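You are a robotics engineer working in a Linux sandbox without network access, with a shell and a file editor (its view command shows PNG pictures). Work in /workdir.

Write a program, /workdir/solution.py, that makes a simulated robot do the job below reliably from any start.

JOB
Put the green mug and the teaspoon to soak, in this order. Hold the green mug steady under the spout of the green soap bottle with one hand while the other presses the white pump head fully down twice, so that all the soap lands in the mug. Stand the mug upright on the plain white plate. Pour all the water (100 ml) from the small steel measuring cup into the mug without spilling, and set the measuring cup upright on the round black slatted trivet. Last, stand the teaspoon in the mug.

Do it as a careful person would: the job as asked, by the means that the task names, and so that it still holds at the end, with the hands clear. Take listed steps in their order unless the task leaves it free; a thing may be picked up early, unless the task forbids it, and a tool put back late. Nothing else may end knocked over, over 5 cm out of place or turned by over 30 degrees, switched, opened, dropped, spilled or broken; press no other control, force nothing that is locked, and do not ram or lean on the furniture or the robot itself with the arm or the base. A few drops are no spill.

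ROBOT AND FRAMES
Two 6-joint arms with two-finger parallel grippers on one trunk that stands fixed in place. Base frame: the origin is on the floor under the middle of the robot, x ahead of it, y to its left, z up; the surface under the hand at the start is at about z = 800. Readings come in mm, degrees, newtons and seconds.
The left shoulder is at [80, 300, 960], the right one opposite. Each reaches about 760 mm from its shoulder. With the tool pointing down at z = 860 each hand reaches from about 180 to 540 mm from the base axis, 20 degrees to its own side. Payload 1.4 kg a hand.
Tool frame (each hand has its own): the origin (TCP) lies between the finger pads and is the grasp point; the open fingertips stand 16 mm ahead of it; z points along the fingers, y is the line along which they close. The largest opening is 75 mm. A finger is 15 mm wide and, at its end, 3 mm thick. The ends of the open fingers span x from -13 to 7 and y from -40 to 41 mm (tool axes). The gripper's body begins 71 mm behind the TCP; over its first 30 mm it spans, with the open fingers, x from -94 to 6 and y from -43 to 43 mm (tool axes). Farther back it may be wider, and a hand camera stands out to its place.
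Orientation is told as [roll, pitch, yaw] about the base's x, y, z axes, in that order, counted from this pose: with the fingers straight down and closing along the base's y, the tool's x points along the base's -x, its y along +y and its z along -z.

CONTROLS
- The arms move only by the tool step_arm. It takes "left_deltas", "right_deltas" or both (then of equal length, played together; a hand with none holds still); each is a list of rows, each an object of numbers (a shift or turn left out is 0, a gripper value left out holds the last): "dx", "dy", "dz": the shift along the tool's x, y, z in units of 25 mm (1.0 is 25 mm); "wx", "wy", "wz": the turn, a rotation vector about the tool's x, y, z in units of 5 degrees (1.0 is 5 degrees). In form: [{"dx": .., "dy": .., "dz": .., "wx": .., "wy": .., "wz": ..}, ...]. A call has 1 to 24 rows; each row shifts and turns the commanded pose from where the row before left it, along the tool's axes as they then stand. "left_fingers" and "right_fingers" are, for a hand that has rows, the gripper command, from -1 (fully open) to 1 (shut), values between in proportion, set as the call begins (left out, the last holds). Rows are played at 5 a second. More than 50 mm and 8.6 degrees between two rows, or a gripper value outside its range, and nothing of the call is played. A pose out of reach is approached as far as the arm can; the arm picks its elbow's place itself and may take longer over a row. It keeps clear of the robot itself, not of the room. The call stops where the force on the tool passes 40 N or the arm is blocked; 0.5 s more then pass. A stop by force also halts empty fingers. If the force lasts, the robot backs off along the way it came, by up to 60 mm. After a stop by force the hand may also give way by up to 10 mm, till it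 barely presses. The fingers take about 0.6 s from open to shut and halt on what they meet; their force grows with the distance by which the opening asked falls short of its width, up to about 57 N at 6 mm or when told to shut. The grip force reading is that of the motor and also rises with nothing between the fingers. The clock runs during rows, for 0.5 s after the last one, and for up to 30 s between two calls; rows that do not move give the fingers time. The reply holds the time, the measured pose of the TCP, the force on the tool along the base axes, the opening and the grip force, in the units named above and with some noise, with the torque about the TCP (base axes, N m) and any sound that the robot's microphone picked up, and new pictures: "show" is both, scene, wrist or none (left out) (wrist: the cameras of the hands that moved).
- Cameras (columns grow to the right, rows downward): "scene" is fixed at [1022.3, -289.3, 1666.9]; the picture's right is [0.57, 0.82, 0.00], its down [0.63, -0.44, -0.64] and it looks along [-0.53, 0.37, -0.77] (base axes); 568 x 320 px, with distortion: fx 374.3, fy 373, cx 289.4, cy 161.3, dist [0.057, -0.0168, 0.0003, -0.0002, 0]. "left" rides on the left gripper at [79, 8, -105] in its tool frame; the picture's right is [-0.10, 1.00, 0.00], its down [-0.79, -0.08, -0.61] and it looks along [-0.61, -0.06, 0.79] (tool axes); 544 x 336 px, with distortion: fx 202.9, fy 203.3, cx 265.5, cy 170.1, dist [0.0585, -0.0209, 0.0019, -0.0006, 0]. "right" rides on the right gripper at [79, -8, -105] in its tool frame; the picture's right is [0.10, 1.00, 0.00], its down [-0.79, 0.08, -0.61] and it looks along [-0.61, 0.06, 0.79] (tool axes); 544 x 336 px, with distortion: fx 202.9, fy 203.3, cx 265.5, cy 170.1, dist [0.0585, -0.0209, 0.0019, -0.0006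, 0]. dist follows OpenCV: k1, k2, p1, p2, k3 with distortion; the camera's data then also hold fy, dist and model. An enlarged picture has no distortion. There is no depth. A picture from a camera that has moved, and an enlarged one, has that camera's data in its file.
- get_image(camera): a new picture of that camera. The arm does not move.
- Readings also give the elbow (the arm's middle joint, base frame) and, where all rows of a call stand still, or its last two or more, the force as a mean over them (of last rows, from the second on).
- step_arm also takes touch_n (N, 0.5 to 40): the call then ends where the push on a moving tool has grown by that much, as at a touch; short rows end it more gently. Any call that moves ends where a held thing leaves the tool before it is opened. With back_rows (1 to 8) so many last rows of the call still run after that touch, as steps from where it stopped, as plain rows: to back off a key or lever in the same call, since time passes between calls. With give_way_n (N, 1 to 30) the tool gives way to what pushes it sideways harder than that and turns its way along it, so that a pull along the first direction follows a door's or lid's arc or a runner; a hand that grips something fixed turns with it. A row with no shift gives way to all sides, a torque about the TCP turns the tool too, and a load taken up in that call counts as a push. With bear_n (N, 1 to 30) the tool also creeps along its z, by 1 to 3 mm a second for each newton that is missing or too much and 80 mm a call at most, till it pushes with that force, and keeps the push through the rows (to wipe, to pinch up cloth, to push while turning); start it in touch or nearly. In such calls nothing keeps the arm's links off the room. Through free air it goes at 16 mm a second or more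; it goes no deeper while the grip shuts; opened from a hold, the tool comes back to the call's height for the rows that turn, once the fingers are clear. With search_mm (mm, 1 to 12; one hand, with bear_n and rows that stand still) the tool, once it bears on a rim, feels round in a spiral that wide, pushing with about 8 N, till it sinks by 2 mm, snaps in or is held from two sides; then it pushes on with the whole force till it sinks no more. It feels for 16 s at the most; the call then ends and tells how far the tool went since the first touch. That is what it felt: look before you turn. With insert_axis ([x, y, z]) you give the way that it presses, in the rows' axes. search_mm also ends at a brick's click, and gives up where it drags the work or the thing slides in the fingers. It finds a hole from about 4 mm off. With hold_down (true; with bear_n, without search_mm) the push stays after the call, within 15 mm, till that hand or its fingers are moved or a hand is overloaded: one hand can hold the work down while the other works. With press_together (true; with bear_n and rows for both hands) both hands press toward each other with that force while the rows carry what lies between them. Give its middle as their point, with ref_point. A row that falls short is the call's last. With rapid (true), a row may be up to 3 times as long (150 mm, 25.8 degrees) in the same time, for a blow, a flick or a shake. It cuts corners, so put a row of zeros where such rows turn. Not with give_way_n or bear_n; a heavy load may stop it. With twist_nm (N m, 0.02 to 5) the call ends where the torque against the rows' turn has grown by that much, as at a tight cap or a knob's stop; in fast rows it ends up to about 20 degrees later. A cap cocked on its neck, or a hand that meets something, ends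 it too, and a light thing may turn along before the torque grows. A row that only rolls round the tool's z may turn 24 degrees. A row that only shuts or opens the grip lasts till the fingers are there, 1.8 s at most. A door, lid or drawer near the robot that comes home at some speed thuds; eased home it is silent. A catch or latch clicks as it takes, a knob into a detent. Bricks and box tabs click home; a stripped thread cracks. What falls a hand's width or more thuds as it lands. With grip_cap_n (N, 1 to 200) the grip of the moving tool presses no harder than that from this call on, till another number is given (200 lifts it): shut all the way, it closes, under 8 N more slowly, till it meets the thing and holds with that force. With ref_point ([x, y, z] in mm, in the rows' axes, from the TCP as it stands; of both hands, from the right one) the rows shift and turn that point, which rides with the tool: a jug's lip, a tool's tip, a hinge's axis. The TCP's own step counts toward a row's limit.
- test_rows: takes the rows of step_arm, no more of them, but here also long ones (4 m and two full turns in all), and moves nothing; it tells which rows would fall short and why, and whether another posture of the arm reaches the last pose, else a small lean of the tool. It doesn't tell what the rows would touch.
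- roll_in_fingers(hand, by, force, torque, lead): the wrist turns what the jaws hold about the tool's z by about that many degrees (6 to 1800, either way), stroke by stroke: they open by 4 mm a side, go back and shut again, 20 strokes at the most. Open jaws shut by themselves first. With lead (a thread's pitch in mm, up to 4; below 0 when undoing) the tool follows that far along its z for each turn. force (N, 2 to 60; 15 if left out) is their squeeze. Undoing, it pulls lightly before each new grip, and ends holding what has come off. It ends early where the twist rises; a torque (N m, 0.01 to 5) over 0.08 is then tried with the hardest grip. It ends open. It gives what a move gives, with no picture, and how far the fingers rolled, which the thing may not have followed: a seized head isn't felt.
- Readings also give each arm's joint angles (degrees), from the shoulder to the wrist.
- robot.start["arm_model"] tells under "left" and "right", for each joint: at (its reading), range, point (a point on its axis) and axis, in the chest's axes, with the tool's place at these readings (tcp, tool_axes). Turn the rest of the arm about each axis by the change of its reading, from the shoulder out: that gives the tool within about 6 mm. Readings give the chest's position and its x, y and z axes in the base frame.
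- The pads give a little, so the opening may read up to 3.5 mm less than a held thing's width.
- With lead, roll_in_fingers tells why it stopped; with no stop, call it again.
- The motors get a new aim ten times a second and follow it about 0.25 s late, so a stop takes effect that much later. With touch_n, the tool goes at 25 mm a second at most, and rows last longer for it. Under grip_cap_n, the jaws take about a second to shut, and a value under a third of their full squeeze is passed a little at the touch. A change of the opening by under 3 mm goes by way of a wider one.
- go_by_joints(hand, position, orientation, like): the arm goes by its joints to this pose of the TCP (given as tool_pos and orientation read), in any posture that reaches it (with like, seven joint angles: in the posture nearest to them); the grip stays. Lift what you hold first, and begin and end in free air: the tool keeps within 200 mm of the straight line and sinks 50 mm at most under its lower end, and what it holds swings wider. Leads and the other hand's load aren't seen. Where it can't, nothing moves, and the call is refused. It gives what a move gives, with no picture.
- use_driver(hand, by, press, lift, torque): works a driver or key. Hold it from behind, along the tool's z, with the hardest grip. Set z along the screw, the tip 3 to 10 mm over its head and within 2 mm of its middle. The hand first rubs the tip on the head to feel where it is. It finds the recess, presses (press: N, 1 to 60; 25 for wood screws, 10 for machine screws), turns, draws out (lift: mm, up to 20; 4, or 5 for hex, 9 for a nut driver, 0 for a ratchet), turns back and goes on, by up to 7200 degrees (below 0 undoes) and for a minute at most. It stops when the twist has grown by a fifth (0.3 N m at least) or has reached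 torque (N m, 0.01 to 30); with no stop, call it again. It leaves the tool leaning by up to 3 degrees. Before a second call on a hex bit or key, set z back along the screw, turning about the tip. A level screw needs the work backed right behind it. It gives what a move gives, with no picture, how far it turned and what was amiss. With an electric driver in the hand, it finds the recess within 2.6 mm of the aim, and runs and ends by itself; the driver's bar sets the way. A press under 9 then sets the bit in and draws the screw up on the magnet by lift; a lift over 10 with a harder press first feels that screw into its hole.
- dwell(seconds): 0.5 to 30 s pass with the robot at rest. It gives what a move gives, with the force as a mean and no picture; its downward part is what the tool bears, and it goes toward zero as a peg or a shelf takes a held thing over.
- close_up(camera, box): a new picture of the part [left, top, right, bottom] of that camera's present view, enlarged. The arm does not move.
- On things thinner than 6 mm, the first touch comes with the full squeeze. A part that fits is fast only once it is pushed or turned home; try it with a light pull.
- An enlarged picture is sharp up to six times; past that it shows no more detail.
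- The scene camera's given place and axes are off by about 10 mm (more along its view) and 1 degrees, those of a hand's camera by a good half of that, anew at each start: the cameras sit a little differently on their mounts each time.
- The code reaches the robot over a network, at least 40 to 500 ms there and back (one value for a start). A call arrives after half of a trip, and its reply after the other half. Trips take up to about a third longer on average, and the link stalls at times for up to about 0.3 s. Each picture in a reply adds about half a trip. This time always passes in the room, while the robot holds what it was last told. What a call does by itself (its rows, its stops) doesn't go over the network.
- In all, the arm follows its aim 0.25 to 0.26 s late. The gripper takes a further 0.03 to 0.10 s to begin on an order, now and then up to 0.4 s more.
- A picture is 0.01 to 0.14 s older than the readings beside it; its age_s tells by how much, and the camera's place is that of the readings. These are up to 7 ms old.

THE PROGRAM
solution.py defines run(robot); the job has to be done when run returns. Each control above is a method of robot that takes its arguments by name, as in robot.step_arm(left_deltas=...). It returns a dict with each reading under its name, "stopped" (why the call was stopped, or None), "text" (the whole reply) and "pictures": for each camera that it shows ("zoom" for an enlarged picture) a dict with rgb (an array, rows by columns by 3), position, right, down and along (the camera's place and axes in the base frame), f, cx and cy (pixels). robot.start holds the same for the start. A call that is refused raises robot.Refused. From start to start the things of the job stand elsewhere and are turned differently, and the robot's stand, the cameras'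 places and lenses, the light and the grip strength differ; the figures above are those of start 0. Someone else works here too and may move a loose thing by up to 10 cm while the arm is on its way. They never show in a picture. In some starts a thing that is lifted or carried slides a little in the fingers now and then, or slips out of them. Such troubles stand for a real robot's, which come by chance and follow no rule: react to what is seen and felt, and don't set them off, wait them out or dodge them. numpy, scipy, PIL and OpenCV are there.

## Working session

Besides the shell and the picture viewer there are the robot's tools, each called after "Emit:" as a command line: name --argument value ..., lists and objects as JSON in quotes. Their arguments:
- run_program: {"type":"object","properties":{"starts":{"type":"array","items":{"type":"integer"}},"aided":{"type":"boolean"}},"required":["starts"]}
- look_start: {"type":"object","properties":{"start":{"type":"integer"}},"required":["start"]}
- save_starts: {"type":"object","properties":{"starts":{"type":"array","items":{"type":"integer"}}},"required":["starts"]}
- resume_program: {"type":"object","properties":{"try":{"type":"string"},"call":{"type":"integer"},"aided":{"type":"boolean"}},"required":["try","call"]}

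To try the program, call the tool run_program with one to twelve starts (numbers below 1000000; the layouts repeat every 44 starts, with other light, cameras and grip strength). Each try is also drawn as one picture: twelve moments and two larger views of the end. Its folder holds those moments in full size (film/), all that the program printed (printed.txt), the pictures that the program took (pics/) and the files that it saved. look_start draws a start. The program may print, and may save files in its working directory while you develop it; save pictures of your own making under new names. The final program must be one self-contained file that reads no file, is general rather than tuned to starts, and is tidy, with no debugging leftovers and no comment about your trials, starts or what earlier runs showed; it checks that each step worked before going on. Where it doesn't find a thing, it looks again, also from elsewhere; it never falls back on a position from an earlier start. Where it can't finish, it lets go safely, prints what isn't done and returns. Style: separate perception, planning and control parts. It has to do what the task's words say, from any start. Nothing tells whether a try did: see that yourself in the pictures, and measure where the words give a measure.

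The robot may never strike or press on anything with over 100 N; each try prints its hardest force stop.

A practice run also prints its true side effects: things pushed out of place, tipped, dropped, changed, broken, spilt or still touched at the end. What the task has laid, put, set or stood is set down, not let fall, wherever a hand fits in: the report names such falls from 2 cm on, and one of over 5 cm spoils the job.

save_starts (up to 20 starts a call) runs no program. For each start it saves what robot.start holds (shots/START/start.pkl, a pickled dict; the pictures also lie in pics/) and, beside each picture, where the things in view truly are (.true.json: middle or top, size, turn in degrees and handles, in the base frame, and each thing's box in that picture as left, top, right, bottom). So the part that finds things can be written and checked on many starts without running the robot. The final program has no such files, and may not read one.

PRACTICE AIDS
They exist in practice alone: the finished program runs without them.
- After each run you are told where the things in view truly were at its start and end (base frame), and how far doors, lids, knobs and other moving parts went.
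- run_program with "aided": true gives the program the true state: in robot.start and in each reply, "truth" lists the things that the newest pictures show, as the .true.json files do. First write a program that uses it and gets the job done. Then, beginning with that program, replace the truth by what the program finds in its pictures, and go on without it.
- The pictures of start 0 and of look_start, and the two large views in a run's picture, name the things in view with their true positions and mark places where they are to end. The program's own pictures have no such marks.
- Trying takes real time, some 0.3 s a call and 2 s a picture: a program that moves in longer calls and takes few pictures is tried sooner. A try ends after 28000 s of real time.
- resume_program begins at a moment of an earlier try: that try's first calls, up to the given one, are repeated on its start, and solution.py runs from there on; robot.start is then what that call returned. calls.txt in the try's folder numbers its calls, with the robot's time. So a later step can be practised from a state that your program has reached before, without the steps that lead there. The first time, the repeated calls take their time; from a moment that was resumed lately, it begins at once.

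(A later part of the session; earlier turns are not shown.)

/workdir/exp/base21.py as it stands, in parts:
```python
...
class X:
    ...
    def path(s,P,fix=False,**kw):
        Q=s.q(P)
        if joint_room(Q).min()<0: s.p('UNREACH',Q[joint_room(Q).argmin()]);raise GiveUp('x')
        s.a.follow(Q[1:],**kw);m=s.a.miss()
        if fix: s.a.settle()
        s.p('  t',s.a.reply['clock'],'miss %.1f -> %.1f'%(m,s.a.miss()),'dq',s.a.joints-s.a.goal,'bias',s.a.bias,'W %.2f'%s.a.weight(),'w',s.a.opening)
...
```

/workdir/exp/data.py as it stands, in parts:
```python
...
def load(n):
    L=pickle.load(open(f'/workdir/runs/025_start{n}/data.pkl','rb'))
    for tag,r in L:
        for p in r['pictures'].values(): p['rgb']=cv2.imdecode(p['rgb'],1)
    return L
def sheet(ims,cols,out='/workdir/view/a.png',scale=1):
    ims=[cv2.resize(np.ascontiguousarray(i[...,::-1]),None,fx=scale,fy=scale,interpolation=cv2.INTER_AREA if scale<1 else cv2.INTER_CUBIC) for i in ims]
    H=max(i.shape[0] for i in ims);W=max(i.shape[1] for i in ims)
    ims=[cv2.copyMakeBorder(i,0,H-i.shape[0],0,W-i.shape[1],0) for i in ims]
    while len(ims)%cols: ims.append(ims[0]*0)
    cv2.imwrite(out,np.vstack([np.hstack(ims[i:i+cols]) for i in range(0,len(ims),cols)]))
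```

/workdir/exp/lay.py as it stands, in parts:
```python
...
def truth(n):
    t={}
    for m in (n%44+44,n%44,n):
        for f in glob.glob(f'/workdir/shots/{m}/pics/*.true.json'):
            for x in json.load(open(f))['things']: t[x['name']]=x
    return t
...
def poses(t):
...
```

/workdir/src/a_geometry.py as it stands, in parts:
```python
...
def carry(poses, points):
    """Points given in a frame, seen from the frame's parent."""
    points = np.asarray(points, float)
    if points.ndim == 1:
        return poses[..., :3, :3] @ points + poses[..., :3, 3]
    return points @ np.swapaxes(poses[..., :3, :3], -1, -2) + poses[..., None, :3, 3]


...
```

```bash
cd /workdir && cat exp/collect.py exp/lay.py exp/data.py exp/pour.py exp/base21.py tools/grid.py; cat shots/0/pics/*scene*.true.json | head -80; ls shots/0/pics
```

```text
import sys; sys.path[:0]=['/workdir/src','/workdir/exp']
from d_control import *
from lay import poses
import pickle
def rise(a):
    P=forward(a.goal,a.side);Y=turn('z',a.goal[0]);R=P.copy();R[:3,3]=0;Q=[];t=0
    for z in np.linspace(P[2,3],1090,14)[1:]:
        ts=np.arange(t,60,1.);q=backward(shift([P[0,3],P[1,3],z])@Y@turn('y',-ts)@inverse(Y)@R,a.side)
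        i=np.argmax((joint_room(q)>2)&(q[:,2]>28));t=ts[i];Q.append(q[i])
    a.follow(np.array(Q))
def run(robot):
    L=[('start',robot.start)];A={s:Arm(robot,s) for s in SIDES}
    def goto(a,q,**k): a.follow(np.linspace(a.goal,q,20),**k)
    def snap(tag,s): L.append((tag,dict(robot.get_image(camera=s),joints={k:A[k].joints for k in A},opening={k:A[k].opening for k in A})))
    for a in A.values(): rise(a)
    park={s:backward(pointing([230,430*SIGN[s],1130],35*SIGN[s],45),s) for s in SIDES}
    goto(A['right'],park['right'])
    P=poses({t['name']:t for t in robot.start['truth']})
    for s,a in A.items():
        g=SIGN[s]
        for p,h,t,sd in (((270,300,1090),-5,24,0),((250,160,1090),-40,24,0),((430,190,1100),-75,22,22),((500,330,1100),-50,35,15)):
            M=shift(np.array(p)*[1,g,1])@turn('z',h*g)@turn('x',sd*g)@turn('y',-t)@FINGERS_DOWN;q=backward(M,s)
            if joint_room(q)<0: print('unreach',p,q);continue
            goto(a,q);snap('survey',s)
        for name,z,t,back in {'left':(('mug',1005,30,60),('cup',930,35,50),('spoon',900,45,80),('trivet',1010,60,130)),'right':(('mug',1005,40,60),('plate',970,40,60),('bottle',1030,60,80))}[s]:
            if name not in P: continue
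            d=P[name][:3,3]-arm_root(s);h=azimuth_of(d)
            for extra in range(0,200,10):
                p=P[name][:3,3]-(back+extra)*direction(h);lo=backward(pointing([p[0],p[1],z],h,t),s)
                if joint_room(lo)>5: break
            p2=p-40*direction(h);hi=backward(pointing([p2[0],p2[1],1090],h,max(t+15,45)),s)
            if min(joint_room(lo),joint_room(hi))<0: continue
            goto(a,hi);goto(a,lo);snap(name,s);goto(a,hi)
        goto(a,park[s])
    snap('scene','scene')
    for u in (0,170,340):
        for v in (0,96,192):
            L.append(('tile',dict(robot.close_up(camera='scene',box=[u,v,u+228,v+128]),joints={k:A[k].joints for k in A},opening={k:A[k].opening for k in A})))
    for tag,r in L:
        for p in r['pictures'].values(): p['rgb']=cv2.imencode('.png',p['rgb'])[1]
    pickle.dump(L,open('data.pkl','wb'))
if __name__=='__main__':
  for p,h,t,sd in (((270,300,1090),-5,24,0),((250,160,1090),-40,24,0),((430,190,1100),-75,22,22),((500,330,1100),-50,35,15)):
    M=shift(np.array(p))@turn('z',h)@turn('x',sd)@turn('y',-t)@FINGERS_DOWN;print(backward(M,'left').round())
import sys;sys.path[:0]=['/workdir/src']
from a_geometry import *
import json,glob
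def truth(n):
    t={}
    for m in (n%44+44,n%44,n):
        for f in glob.glob(f'/workdir/shots/{m}/pics/*.true.json'):
            for x in json.load(open(f))['things']: t[x['name']]=x
    return t
NAMES={'mug':('mug',19),'cup':('measuring cup',43.5),'spoon':('teaspoon',0),'plate':('side plate',0),'trivet':('trivet',0)}
def poses(t):
    P={}
    for k,(n,off) in NAMES.items():
        if n in t: c=np.array(t[n]['centre'])-off*direction(t[n]['yaw']);P[k]=standing(c[0],c[1],t[n]['yaw'])
    if 'soap pump' in t:
        h=np.array(t['soap pump']['handles'][0]);a=azimuth_of(np.array(t['soap pump']['centre'])-h);a=45*round(a/45)
        P['bottle']=standing(h[0],h[1],a)
        B=P['bottle']@turn('z',180)
        P['roll']=B@shift([-210,-450,0]);P['jug']=B@shift([200,350,0])
    return P
import pickle,cv2,numpy as np
DS=[0,1,2,5,6,15,16,23,26,28,31,42]
def load(n):
    L=pickle.load(open(f'/workdir/runs/025_start{n}/data.pkl','rb'))
    for tag,r in L:
        for p in r['pictures'].values(): p['rgb']=cv2.imdecode(p['rgb'],1)
    return L
def sheet(ims,cols,out='/workdir/view/a.png',scale=1):
    ims=[cv2.resize(np.ascontiguousarray(i[...,::-1]),None,fx=scale,fy=scale,interpolation=cv2.INTER_AREA if scale<1 else cv2.INTER_CUBIC) for i in ims]
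    H=max(i.shape[0] for i in ims);W=max(i.shape[1] for i in ims)
    ims=[cv2.copyMakeBorder(i,0,H-i.shape[0],0,W-i.shape[1],0) for i in ims]
    while len(ims)%cols: ims.append(ims[0]*0)
    cv2.imwrite(out,np.vstack([np.hstack(ims[i:i+cols]) for i in range(0,len(ims),cols)]))
from base21 import *
C='measuring cup'
def prep(robot):
    x=X(robot);a=x.a;x.park()
    O=x.pose(C);h=yaw_of(O)+180;M=pointing(O[:3,3]-85*direction(h)+[0,0,48],h,40)
    x.joint(shift([0,0,80])@M,fix=True);a.fingers(44);x.line(M,speed=.4,fix=True);a.fingers(0);x.look('g',C,wrist=False)
    O=x.pose(C);H=inverse(x.true())@O;a.load_point=carry(H,[10,0,20])
    x.line(shift([0,0,5])@M,speed=.3,load=1.8);x.line(shift([0,0,140])@M,speed=.5)
    x.H=H;x.mug=x.pose('mug')[:3,3]
    best=max(((joint_room(x.q(seq(x,0,115,al,lam))).min(),al,lam) for al in range(-180,180,10) for lam in (-110,-90,90,110)));x.p(best)
    x.al,x.lam=best[1:];x.line(P(x,0),speed=.5);x.path(seq(x,0,25),speed=.3,fix=True);x.look('p25',C,at=x.mug+[0,0,110])
    pickle.dump(({k:v for k,v in a.__dict__.items() if k not in('robot','reply')},x.H,x.mug,x.al,x.lam,robot.start['pictures']['scene']),open('/workdir/exp/state.pkl','wb'))
    return x
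def again(robot):
    robot.start.setdefault('truth',[]);st=pickle.load(open('/workdir/exp/state.pkl','rb'));robot.start['pictures']['scene']=st[5]
    x=X(robot);x.a.__dict__.update(st[0]);x.H,x.mug,x.al,x.lam=st[1:5];return x
def P(x,th,al=None,lam=None,ahead=0):
    al=x.al if al is None else al;lam=x.lam if lam is None else lam
    t=np.radians(th);z=95+8+min(52*np.cos(t),(39+ahead)/np.tan(t+1e-6)) if th<90 else 103
    return shift(x.mug+ahead*direction(al)+[0,0,z])@turn('z',al)@turn('y',th)@turn('z',-lam)@shift(-39*direction(lam)-[0,0,52])@inverse(x.H)
def seq(x,a0,a1,al=None,lam=None,**kw): return np.array([P(x,t,al,lam,**kw) for t in np.linspace(a0,a1,24)])
import sys; sys.path[:0]=['/workdir/src','/workdir/exp']
from d_control import *
import pickle
np.set_printoptions(precision=1,suppress=True,linewidth=200)
class X:
    OFF=np.array([0.76,0.29,0.72,-5.75,-1.34,0.98]);B=np.array([-27,-1.75,5.4])
    def __init__(s,robot):
        s.robot=robot;s.a=Arm(robot,'left');s.o=open('res.txt','w');s.truth={t['name']:t for t in robot.start['truth']};s.log=[]
    def p(s,*a): print(*a,file=s.o,flush=True)
    def q(s,M): return backward(shift(-s.B)@M,'left')-s.OFF
    def true(s,q=None): return shift(s.B)@forward((s.a.joints if q is None else q)+s.OFF,'left')
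    def path(s,P,fix=False,**kw):
        Q=s.q(P)
        if joint_room(Q).min()<0: s.p('UNREACH',Q[joint_room(Q).argmin()]);raise GiveUp('x')
        s.a.follow(Q[1:],**kw);m=s.a.miss()
        if fix: s.a.settle()
        s.p('  t',s.a.reply['clock'],'miss %.1f -> %.1f'%(m,s.a.miss()),'dq',s.a.joints-s.a.goal,'bias',s.a.bias,'W %.2f'%s.a.weight(),'w',s.a.opening)
    def line(s,M,**kw): s.path(between(s.true(s.a.goal),M,30),**kw)
    def joint(s,M,**kw): s.path(s.true(np.linspace(s.a.goal,s.q(M),30)),**kw)
    def look(s,tag,name,at=None,wrist=True,half=60):
        r=s.robot.get_image(camera='scene');s.truth.update({t['name']:t for t in r['truth']})
        if wrist:
            w=s.robot.get_image(camera='left');s.truth.update({t['name']:t for t in w['truth']});cv2.imwrite(f'{tag}_w.png',w['pictures']['left']['rgb'][...,::-1]);s.log.append((tag,w))
        t=s.truth[name];s.p(tag,t['centre'],t['yaw'],'tilt',t['tilt'],t.get('handles'),'tcp',s.true()[:3,3],'w',s.a.opening,{k:v for k,v in t.items() if k not in('name','centre','yaw','tilt','handles','size')})
        sc=s.robot.start['pictures']['scene'];d=(s.true()[:3,3] if at is None else np.array(at))-sc['position']; z=d@sc['along']
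        u,v=sc['cx']+sc['f']*(d@sc['right'])/z, sc['cy']+sc['f']*(d@sc['down'])/z;h=half*320/568
        r=s.robot.close_up(camera='scene',box=[int(u-half),int(v-h),int(u+half),int(v+h)]);cv2.imwrite(f'{tag}_z.png',r['pictures']['zoom']['rgb'][...,::-1]);s.log.append((tag,r))
    def pose(s,name):
        t=s.truth[name];off={'mug':19,'measuring cup':43.5}.get(name,0);c=np.array(t['centre'])-off*direction(t['yaw']);return standing(c[0],c[1],t['yaw'])
    def park(s):
        b=Arm(s.robot,'right');P=forward(b.goal,'right')
        b.follow(backward(between(P,shift([0,0,100])@P,10),'right'));b.follow(np.linspace(b.goal,backward(pointing([250,-420,1150],-30,50),'right'),20))
        s.line(shift([0,0,100])@s.true(s.a.goal))
    def done(s): pickle.dump(s.log,open('log.pkl','wb'))
import sys,cv2,numpy as np
# grid.py out cols scale files...
out,cols,sc=sys.argv[1],int(sys.argv[2]),float(sys.argv[3])
ims=[]
for f in sys.argv[4:]:
    im=cv2.imread(f)
    im=cv2.resize(im,None,fx=sc,fy=sc,interpolation=cv2.INTER_AREA if sc<1 else cv2.INTER_CUBIC)
    cv2.putText(im,f.split('/')[-1][:-4],(3,14),0,0.5,(0,0,255),1)
    ims.append(im)
H=max(i.shape[0] for i in ims);W=max(i.shape[1] for i in ims)
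ims=[cv2.copyMakeBorder(i,0,H-i.shape[0],0,W-i.shape[1],0) for i in ims]
while len(ims)%cols: ims.append(ims[0]*0)
cv2.imwrite(out,np.vstack([np.hstack(ims[i:i+cols]) for i in range(0,len(ims),cols)]))
{"time_s": 0.0, "things": [{"name": "mug", "centre": [494.0, 59.0, 847.0], "size": [116.0, 78.0, 95.0], "yaw": 109.0, "tilt": 0, "foot_top_z": [800.0, 895.0], "handles": [[476.0, 109.0, 855.0]], "box": [272, 159, 304, 203]}, {"name": "soap pump", "centre": [619.0, 50.0, 965.0], "handles": [[630.0, 50.0, 976.0]], "moves": "slides", "axis": [0.0, 0.0, -1.0], "now": -0.0, "shut_open": [0.0, 13.0], "box": [301, 165, 327, 196]}, {"name": "side plate", "centre": [461.0, -190.0, 810.0], "size": [200.0, 197.0, 20.0], "yaw": 28.0, "tilt": 0, "foot_top_z": [800.0, 820.0], "box": [172, 190, 244, 256]}, {"name": "measuring cup", "centre": [497.0, 198.0, 826.0], "size": [165.0, 78.0, 52.0], "yaw": 165.0, "tilt": 0, "foot_top_z": [800.0, 852.0], "handles": [[450.0, 210.0, 850.0]], "box": [317, 136, 351, 187]}, {"name": "trivet", "centre": [770.0, 180.0, 809.0], "size": [180.0, 180.0, 18.0], "yaw": 90.0, "tilt": 0, "foot_top_z": [800.0, 818.0], "box": [357, 202, 431, 267]}, {"name": "teaspoon", "centre": [632.0, 191.0, 807.0], "size": [140.0, 29.0, 14.0], "yaw": -105.0, "tilt": 0, "foot_top_z": [800.0, 814.0], "handles": [[637.0, 210.0, 807.0]], "box": [335, 189, 381, 206]}, {"name": "kitchen roll", "centre": [420.0, -400.0, 915.0], "size": [112.0, 112.0, 230.0], "yaw": 90.0, "tilt": 0, "foot_top_z": [800.0, 1030.0], "box": [54, 184, 145, 279]}, {"name": "frying pan", "centre": [786.0, -366.0, 840.0], "size": [417.0, 223.0, 80.0], "yaw": 109.0, "tilt": 0, "foot_top_z": [800.0, 880.0], "handles": [[745.0, -249.0, 867.0]], "box": [229, 284, 267, 324]}, {"name": "soap bottle", "centre": [630.0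, 50.0, 866.0], "size": [80.0, 80.0, 132.0], "yaw": 0.0, "tilt": 0, "foot_top_z": [800.0, 932.0], "box": [303, 189, 336, 236]}, {"name": "plastic cup", "centre": [823.0, -174.0, 841.0], "size": [166.0, 127.0, 75.0], "yaw": 65.0, "tilt": 0, "foot_top_z": [803.0, 878.0], "handles": [[857.0, -102.0, 853.0]], "box": [252, 298, 330, 324]}, {"name": "small tray", "centre": [817.0, -124.0, 810.0], "size": [290.0, 205.0, 20.0], "yaw": 90.0, "tilt": 0, "foot_top_z": [800.0, 820.0], "box": [245, 253, 386, 324]}, {"name": "skimmer", "centre": [450.0, -700.0, 809.0], "size": [344.0, 105.0, 19.0], "yaw": 90.0, "tilt": 0, "foot_top_z": [800.0, 819.0], "handles": [[450.0, -814.0, 808.0]], "box": [15, 285, 73, 327]}, {"name": "measuring jug", "centre": [830.0, 400.0, 872.0], "size": [173.0, 120.0, 145.0], "yaw": 50.0, "tilt": 0, "foot_top_z": [800.0, 945.0], "handles": [[882.0, 462.0, 880.0]], "box": [442, 156, 524, 225]}]}000_left.json
000_left.png
000_left.true.json
000_right.json
000_right.png
000_right.true.json
000_scene.json
000_scene.png
000_scene.true.json
```

View /workdir/start0/pics/000_scene.png

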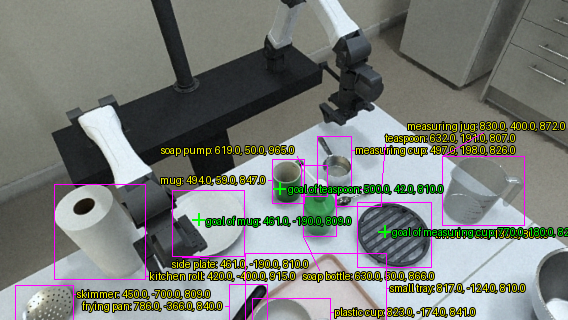

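```bash
cd /workdir && python3 -c "
import sys;sys.path[:0]=['exp','src']
from data import *
L=load(0)
print([(t,list(r['pictures'])) for t,r in L])
p=L[1][1]['pictures']['left'];print({k:v for k,v in p.items() if k!='rgb'})
p=L[-1][1]['pictures']['zoom'];print({k:v for k,v in p.items() if k!='rgb'},p['rgb'].shape)
print(L[0][1].keys())
sheet([list(r['pictures'].values())[0]['rgb'] for t,r in L[1:17]],4,scale=0.8)
"
```

```text
[('start', ['scene', 'right', 'left']), ('survey', ['left']), ('survey', ['left']), ('survey', ['left']), ('survey', ['left']), ('mug', ['left']), ('cup', ['left']), ('spoon', ['left']), ('trivet', ['left']), ('survey', ['right']), ('survey', ['right']), ('survey', ['right']), ('survey', ['right']), ('mug', ['right']), ('plate', ['right']), ('bottle', ['right']), ('scene', ['scene']), ('tile', ['zoom']), ('tile', ['zoom']), ('tile', ['zoom']), ('tile', ['zoom']), ('tile', ['zoom']), ('tile', ['zoom']), ('tile', ['zoom']), ('tile', ['zoom']), ('tile', ['zoom'])]
{'position': array([ 155.9,  318.1, 1153.3]), 'right': array([0.1754, 0.9836, 0.0402]), 'down': array([ 0.4564, -0.1175,  0.882 ]), 'along': array([ 0.8723, -0.1363, -0.4695]), 'f': 202.9, 'cx': 265.5, 'cy': 170.1, 'fy': 203.3, 'dist': array([ 0.0585, -0.0209,  0.0019, -0.0006,  0.    ]), 'model': 'radial', 'age_s': 0.04}
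{'position': array([1022.3, -289.3, 1666.9]), 'right': array([0.5718, 0.8204, 0.    ]), 'down': array([ 0.6291, -0.4385, -0.6418]), 'along': array([-0.5265,  0.367 , -0.7669]), 'f': 936.7, 'cx': -118.8, 'cy': -75.2, 'age_s': 0.023} (319, 568, 3)
dict_keys(['stopped', 'text', 'clock', 'left_tool_pos', 'left_orientation', 'left_contact_force', 'left_torque', 'left_gripper_width', 'left_grip_force', 'left_joint angles', 'left_elbow', 'right_tool_pos', 'right_orientation', 'right_contact_force', 'right_torque', 'right_gripper_width', 'right_grip_force', 'right_joint angles', 'right_elbow', 'chest position', 'chest axes', 'truth', 'pictures', 'arm_model'])
```

View /workdir/view/a.png

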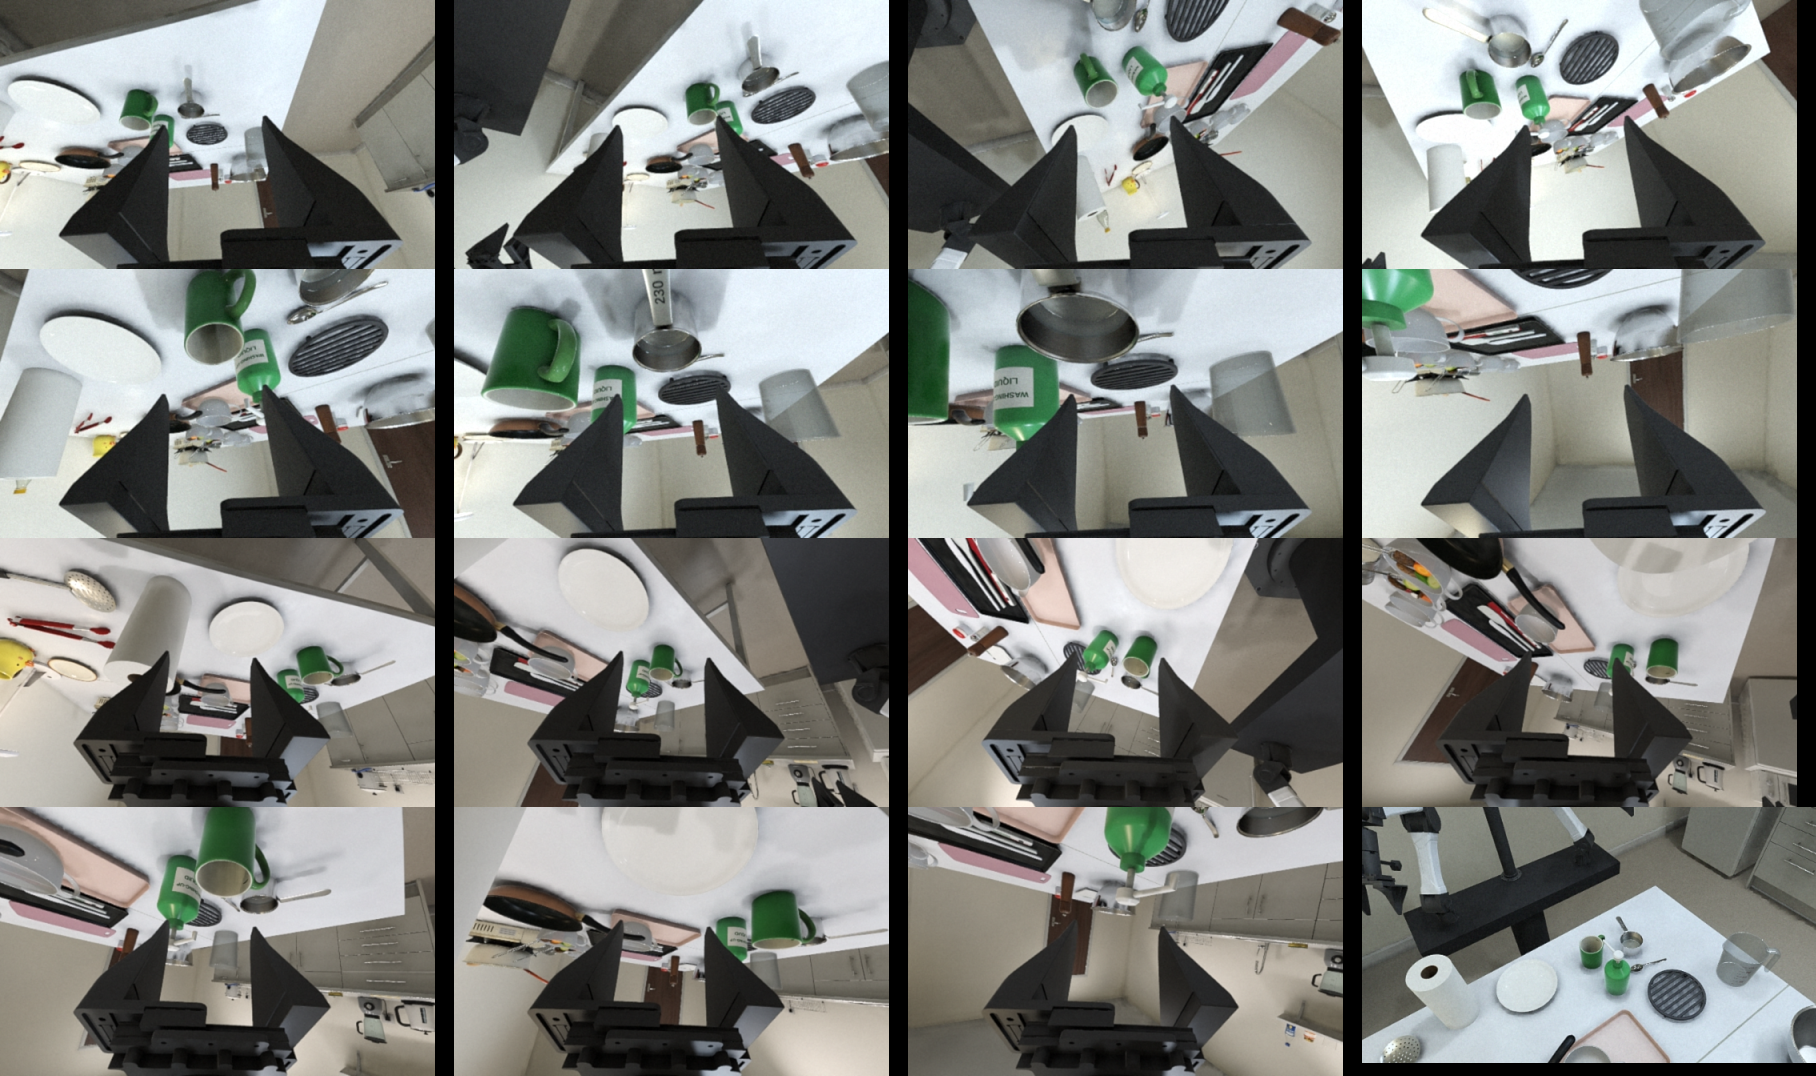

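```bash
cd /workdir && python3 -c "
import sys;sys.path[:0]=['exp','src']
from data import *
ims=[]
for n in (0,1,2,5):
  L=load(n)
  T=[r['pictures']['zoom'] for t,r in L if t=='tile']
  print([(round(p['f'],1),p['cx'],p['cy'],p['rgb'].shape) for p in T][:4])
  f=T[0]['f'];M=np.zeros((820,1440,3),np.uint8)
  for p in T:
    A=np.array([[f/p['f'],0,720-p['cx']*f/p['f']],[0,f/p['f'],410-p['cy']*f/p['f']]])
    w=cv2.warpAffine(p['rgb'],A,(1440,820));m=cv2.warpAffine(np.ones(p['rgb'].shape[:2],np.float32),A,(1440,820))>.99
    M[m]=w[m]
  ims.append(M)
sheet(ims,2,scale=0.68)
"
```

```text
[(936.7, 712.3, 400.6, (319, 568, 3)), (933.2, 711.3, 162.6, (319, 568, 3)), (936.7, 712.3, -75.0, (319, 568, 3)), (937.8, 297.1, 402.0, (319, 568, 3))]
[(940.3, 712.0, 400.5, (319, 568, 3)), (936.8, 711.1, 162.8, (319, 568, 3)), (940.3, 712.0, -75.0, (319, 568, 3)), (941.7, 297.2, 401.9, (319, 568, 3))]
[(802.4, 710.6, 400.2, (319, 568, 3)), (797.8, 709.1, 162.7, (319, 568, 3)), (802.4, 710.6, -74.7, (319, 568, 3)), (802.9, 297.1, 401.0, (319, 568, 3))]
[(826.0, 710.9, 400.3, (319, 568, 3)), (821.8, 709.4, 162.7, (319, 568, 3)), (825.5, 710.7, -74.6, (319, 568, 3)), (826.5, 297.1, 400.8, (319, 568, 3))]
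```

View /workdir/view/a.png

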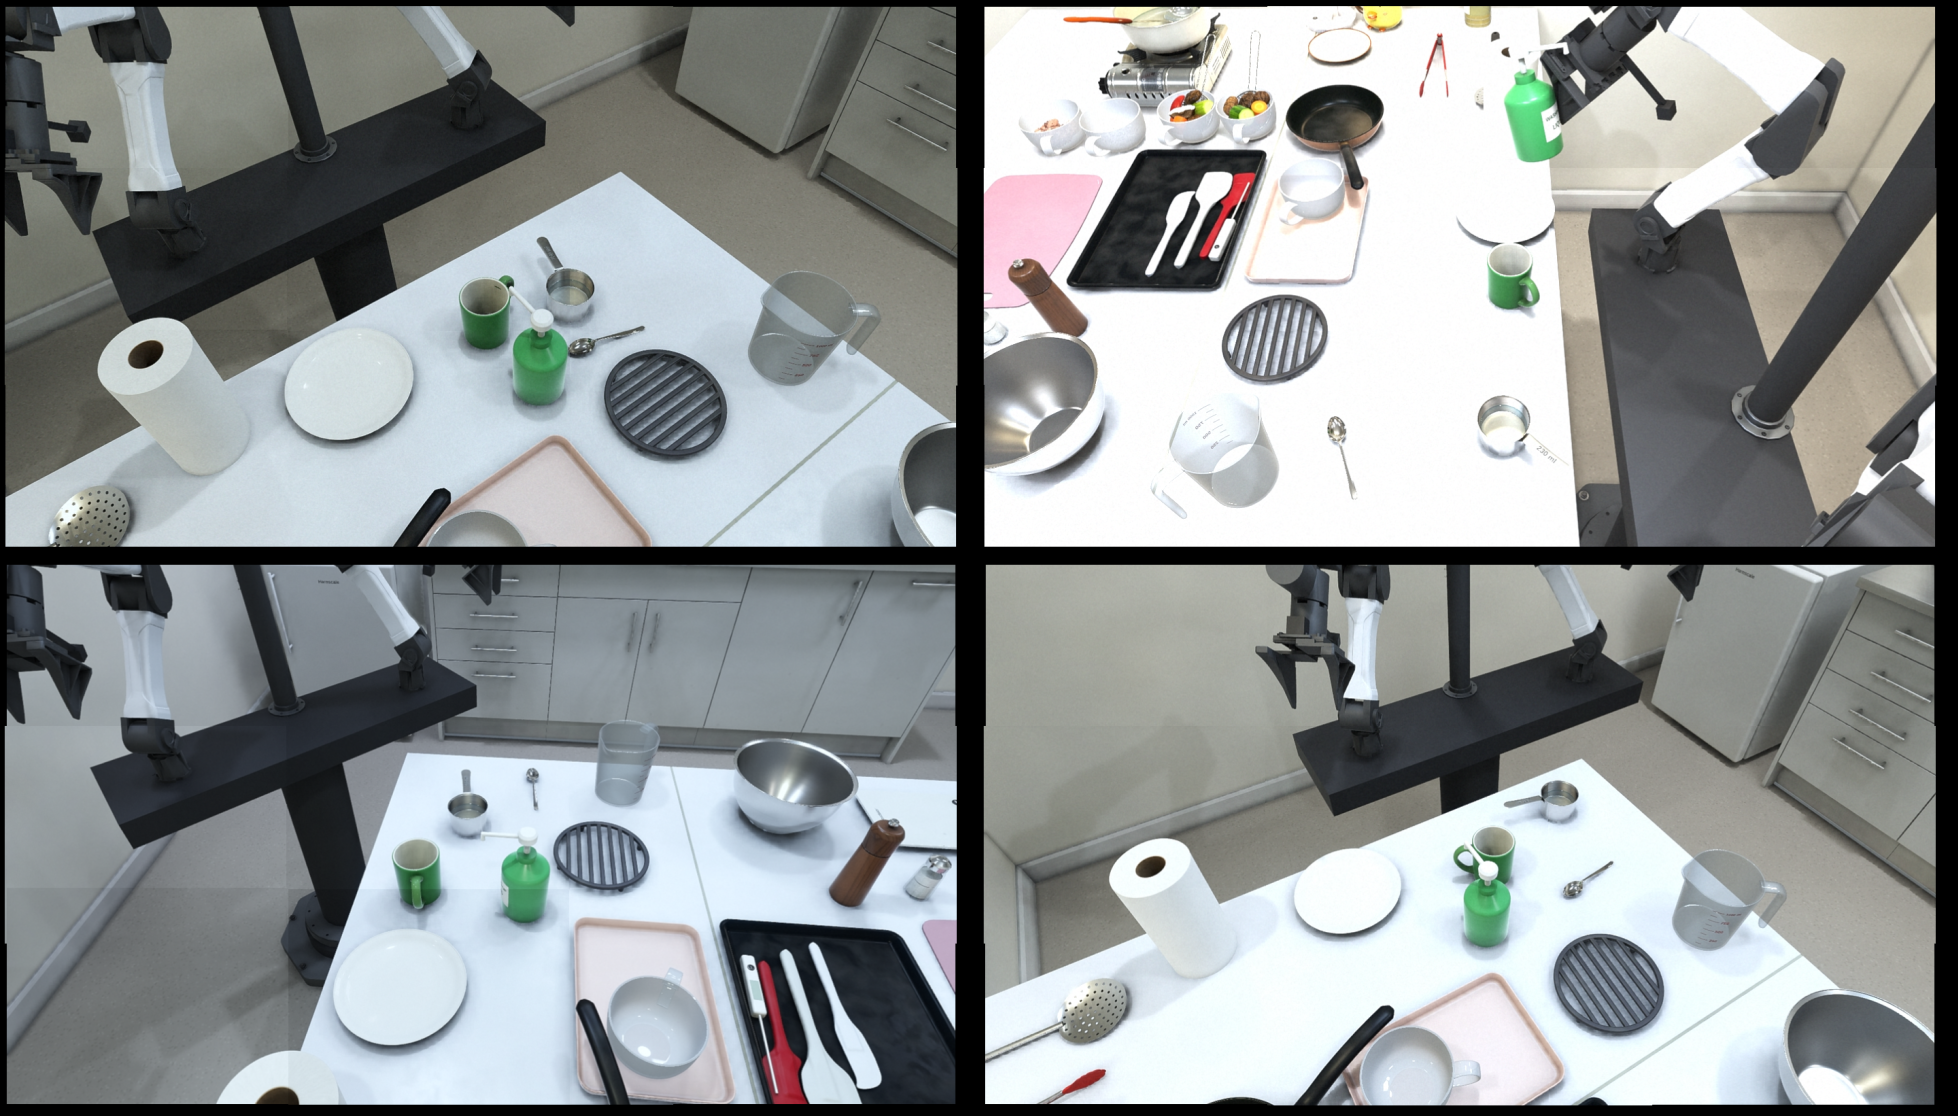

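```bash
cd /workdir && cat > exp/crops.py <<'E'
import sys;sys.path[:0]=['/workdir/exp','/workdir/src']
from data import *
from lay import *
def crop(p,X,half):
    d=X-p['position'];z=d@p['along']
    if z<30: return None
    u=p['cx']+p['f']*(d@p['right'])/z;v=p['cy']+p['f']*(d@p['down'])/z;h=half*p['f']/z
    H,W=p['rgb'].shape[:2]
    if not(h*.6<u<W-h*.6 and h*.6<v<H-h*.6): return None
    s=130/h;return h,cv2.warpAffine(p['rgb'],np.array([[s,0,130-s*u],[0,s,130-s*v]]),(260,260),flags=cv2.INTER_CUBIC)
out={k:[] for k in('mug','cup','spoon','bottle')}
for n in (0,2,5,6,15,23,26,28,31,42):
    L=load(n);P=poses(truth(n))
    for k,c,half in (('mug',[15,0,50],90),('cup',[40,0,30],105),('spoon',[0,0,5],85),('bottle',[10,0,110],110)):
        c=[x for t,r in L for p in r['pictures'].values() if (x:=crop(p,carry(P[k],c),half))]
        c.sort(key=lambda x:-x[0]);out[k]+=c[:1]
ims=[]
for k in out: ims+=[x[1] for x in sorted(out[k],key=lambda x:-x[0])[:7]]
sheet(ims,7)
E
python3 exp/crops.py
```

```text
(no output)
```

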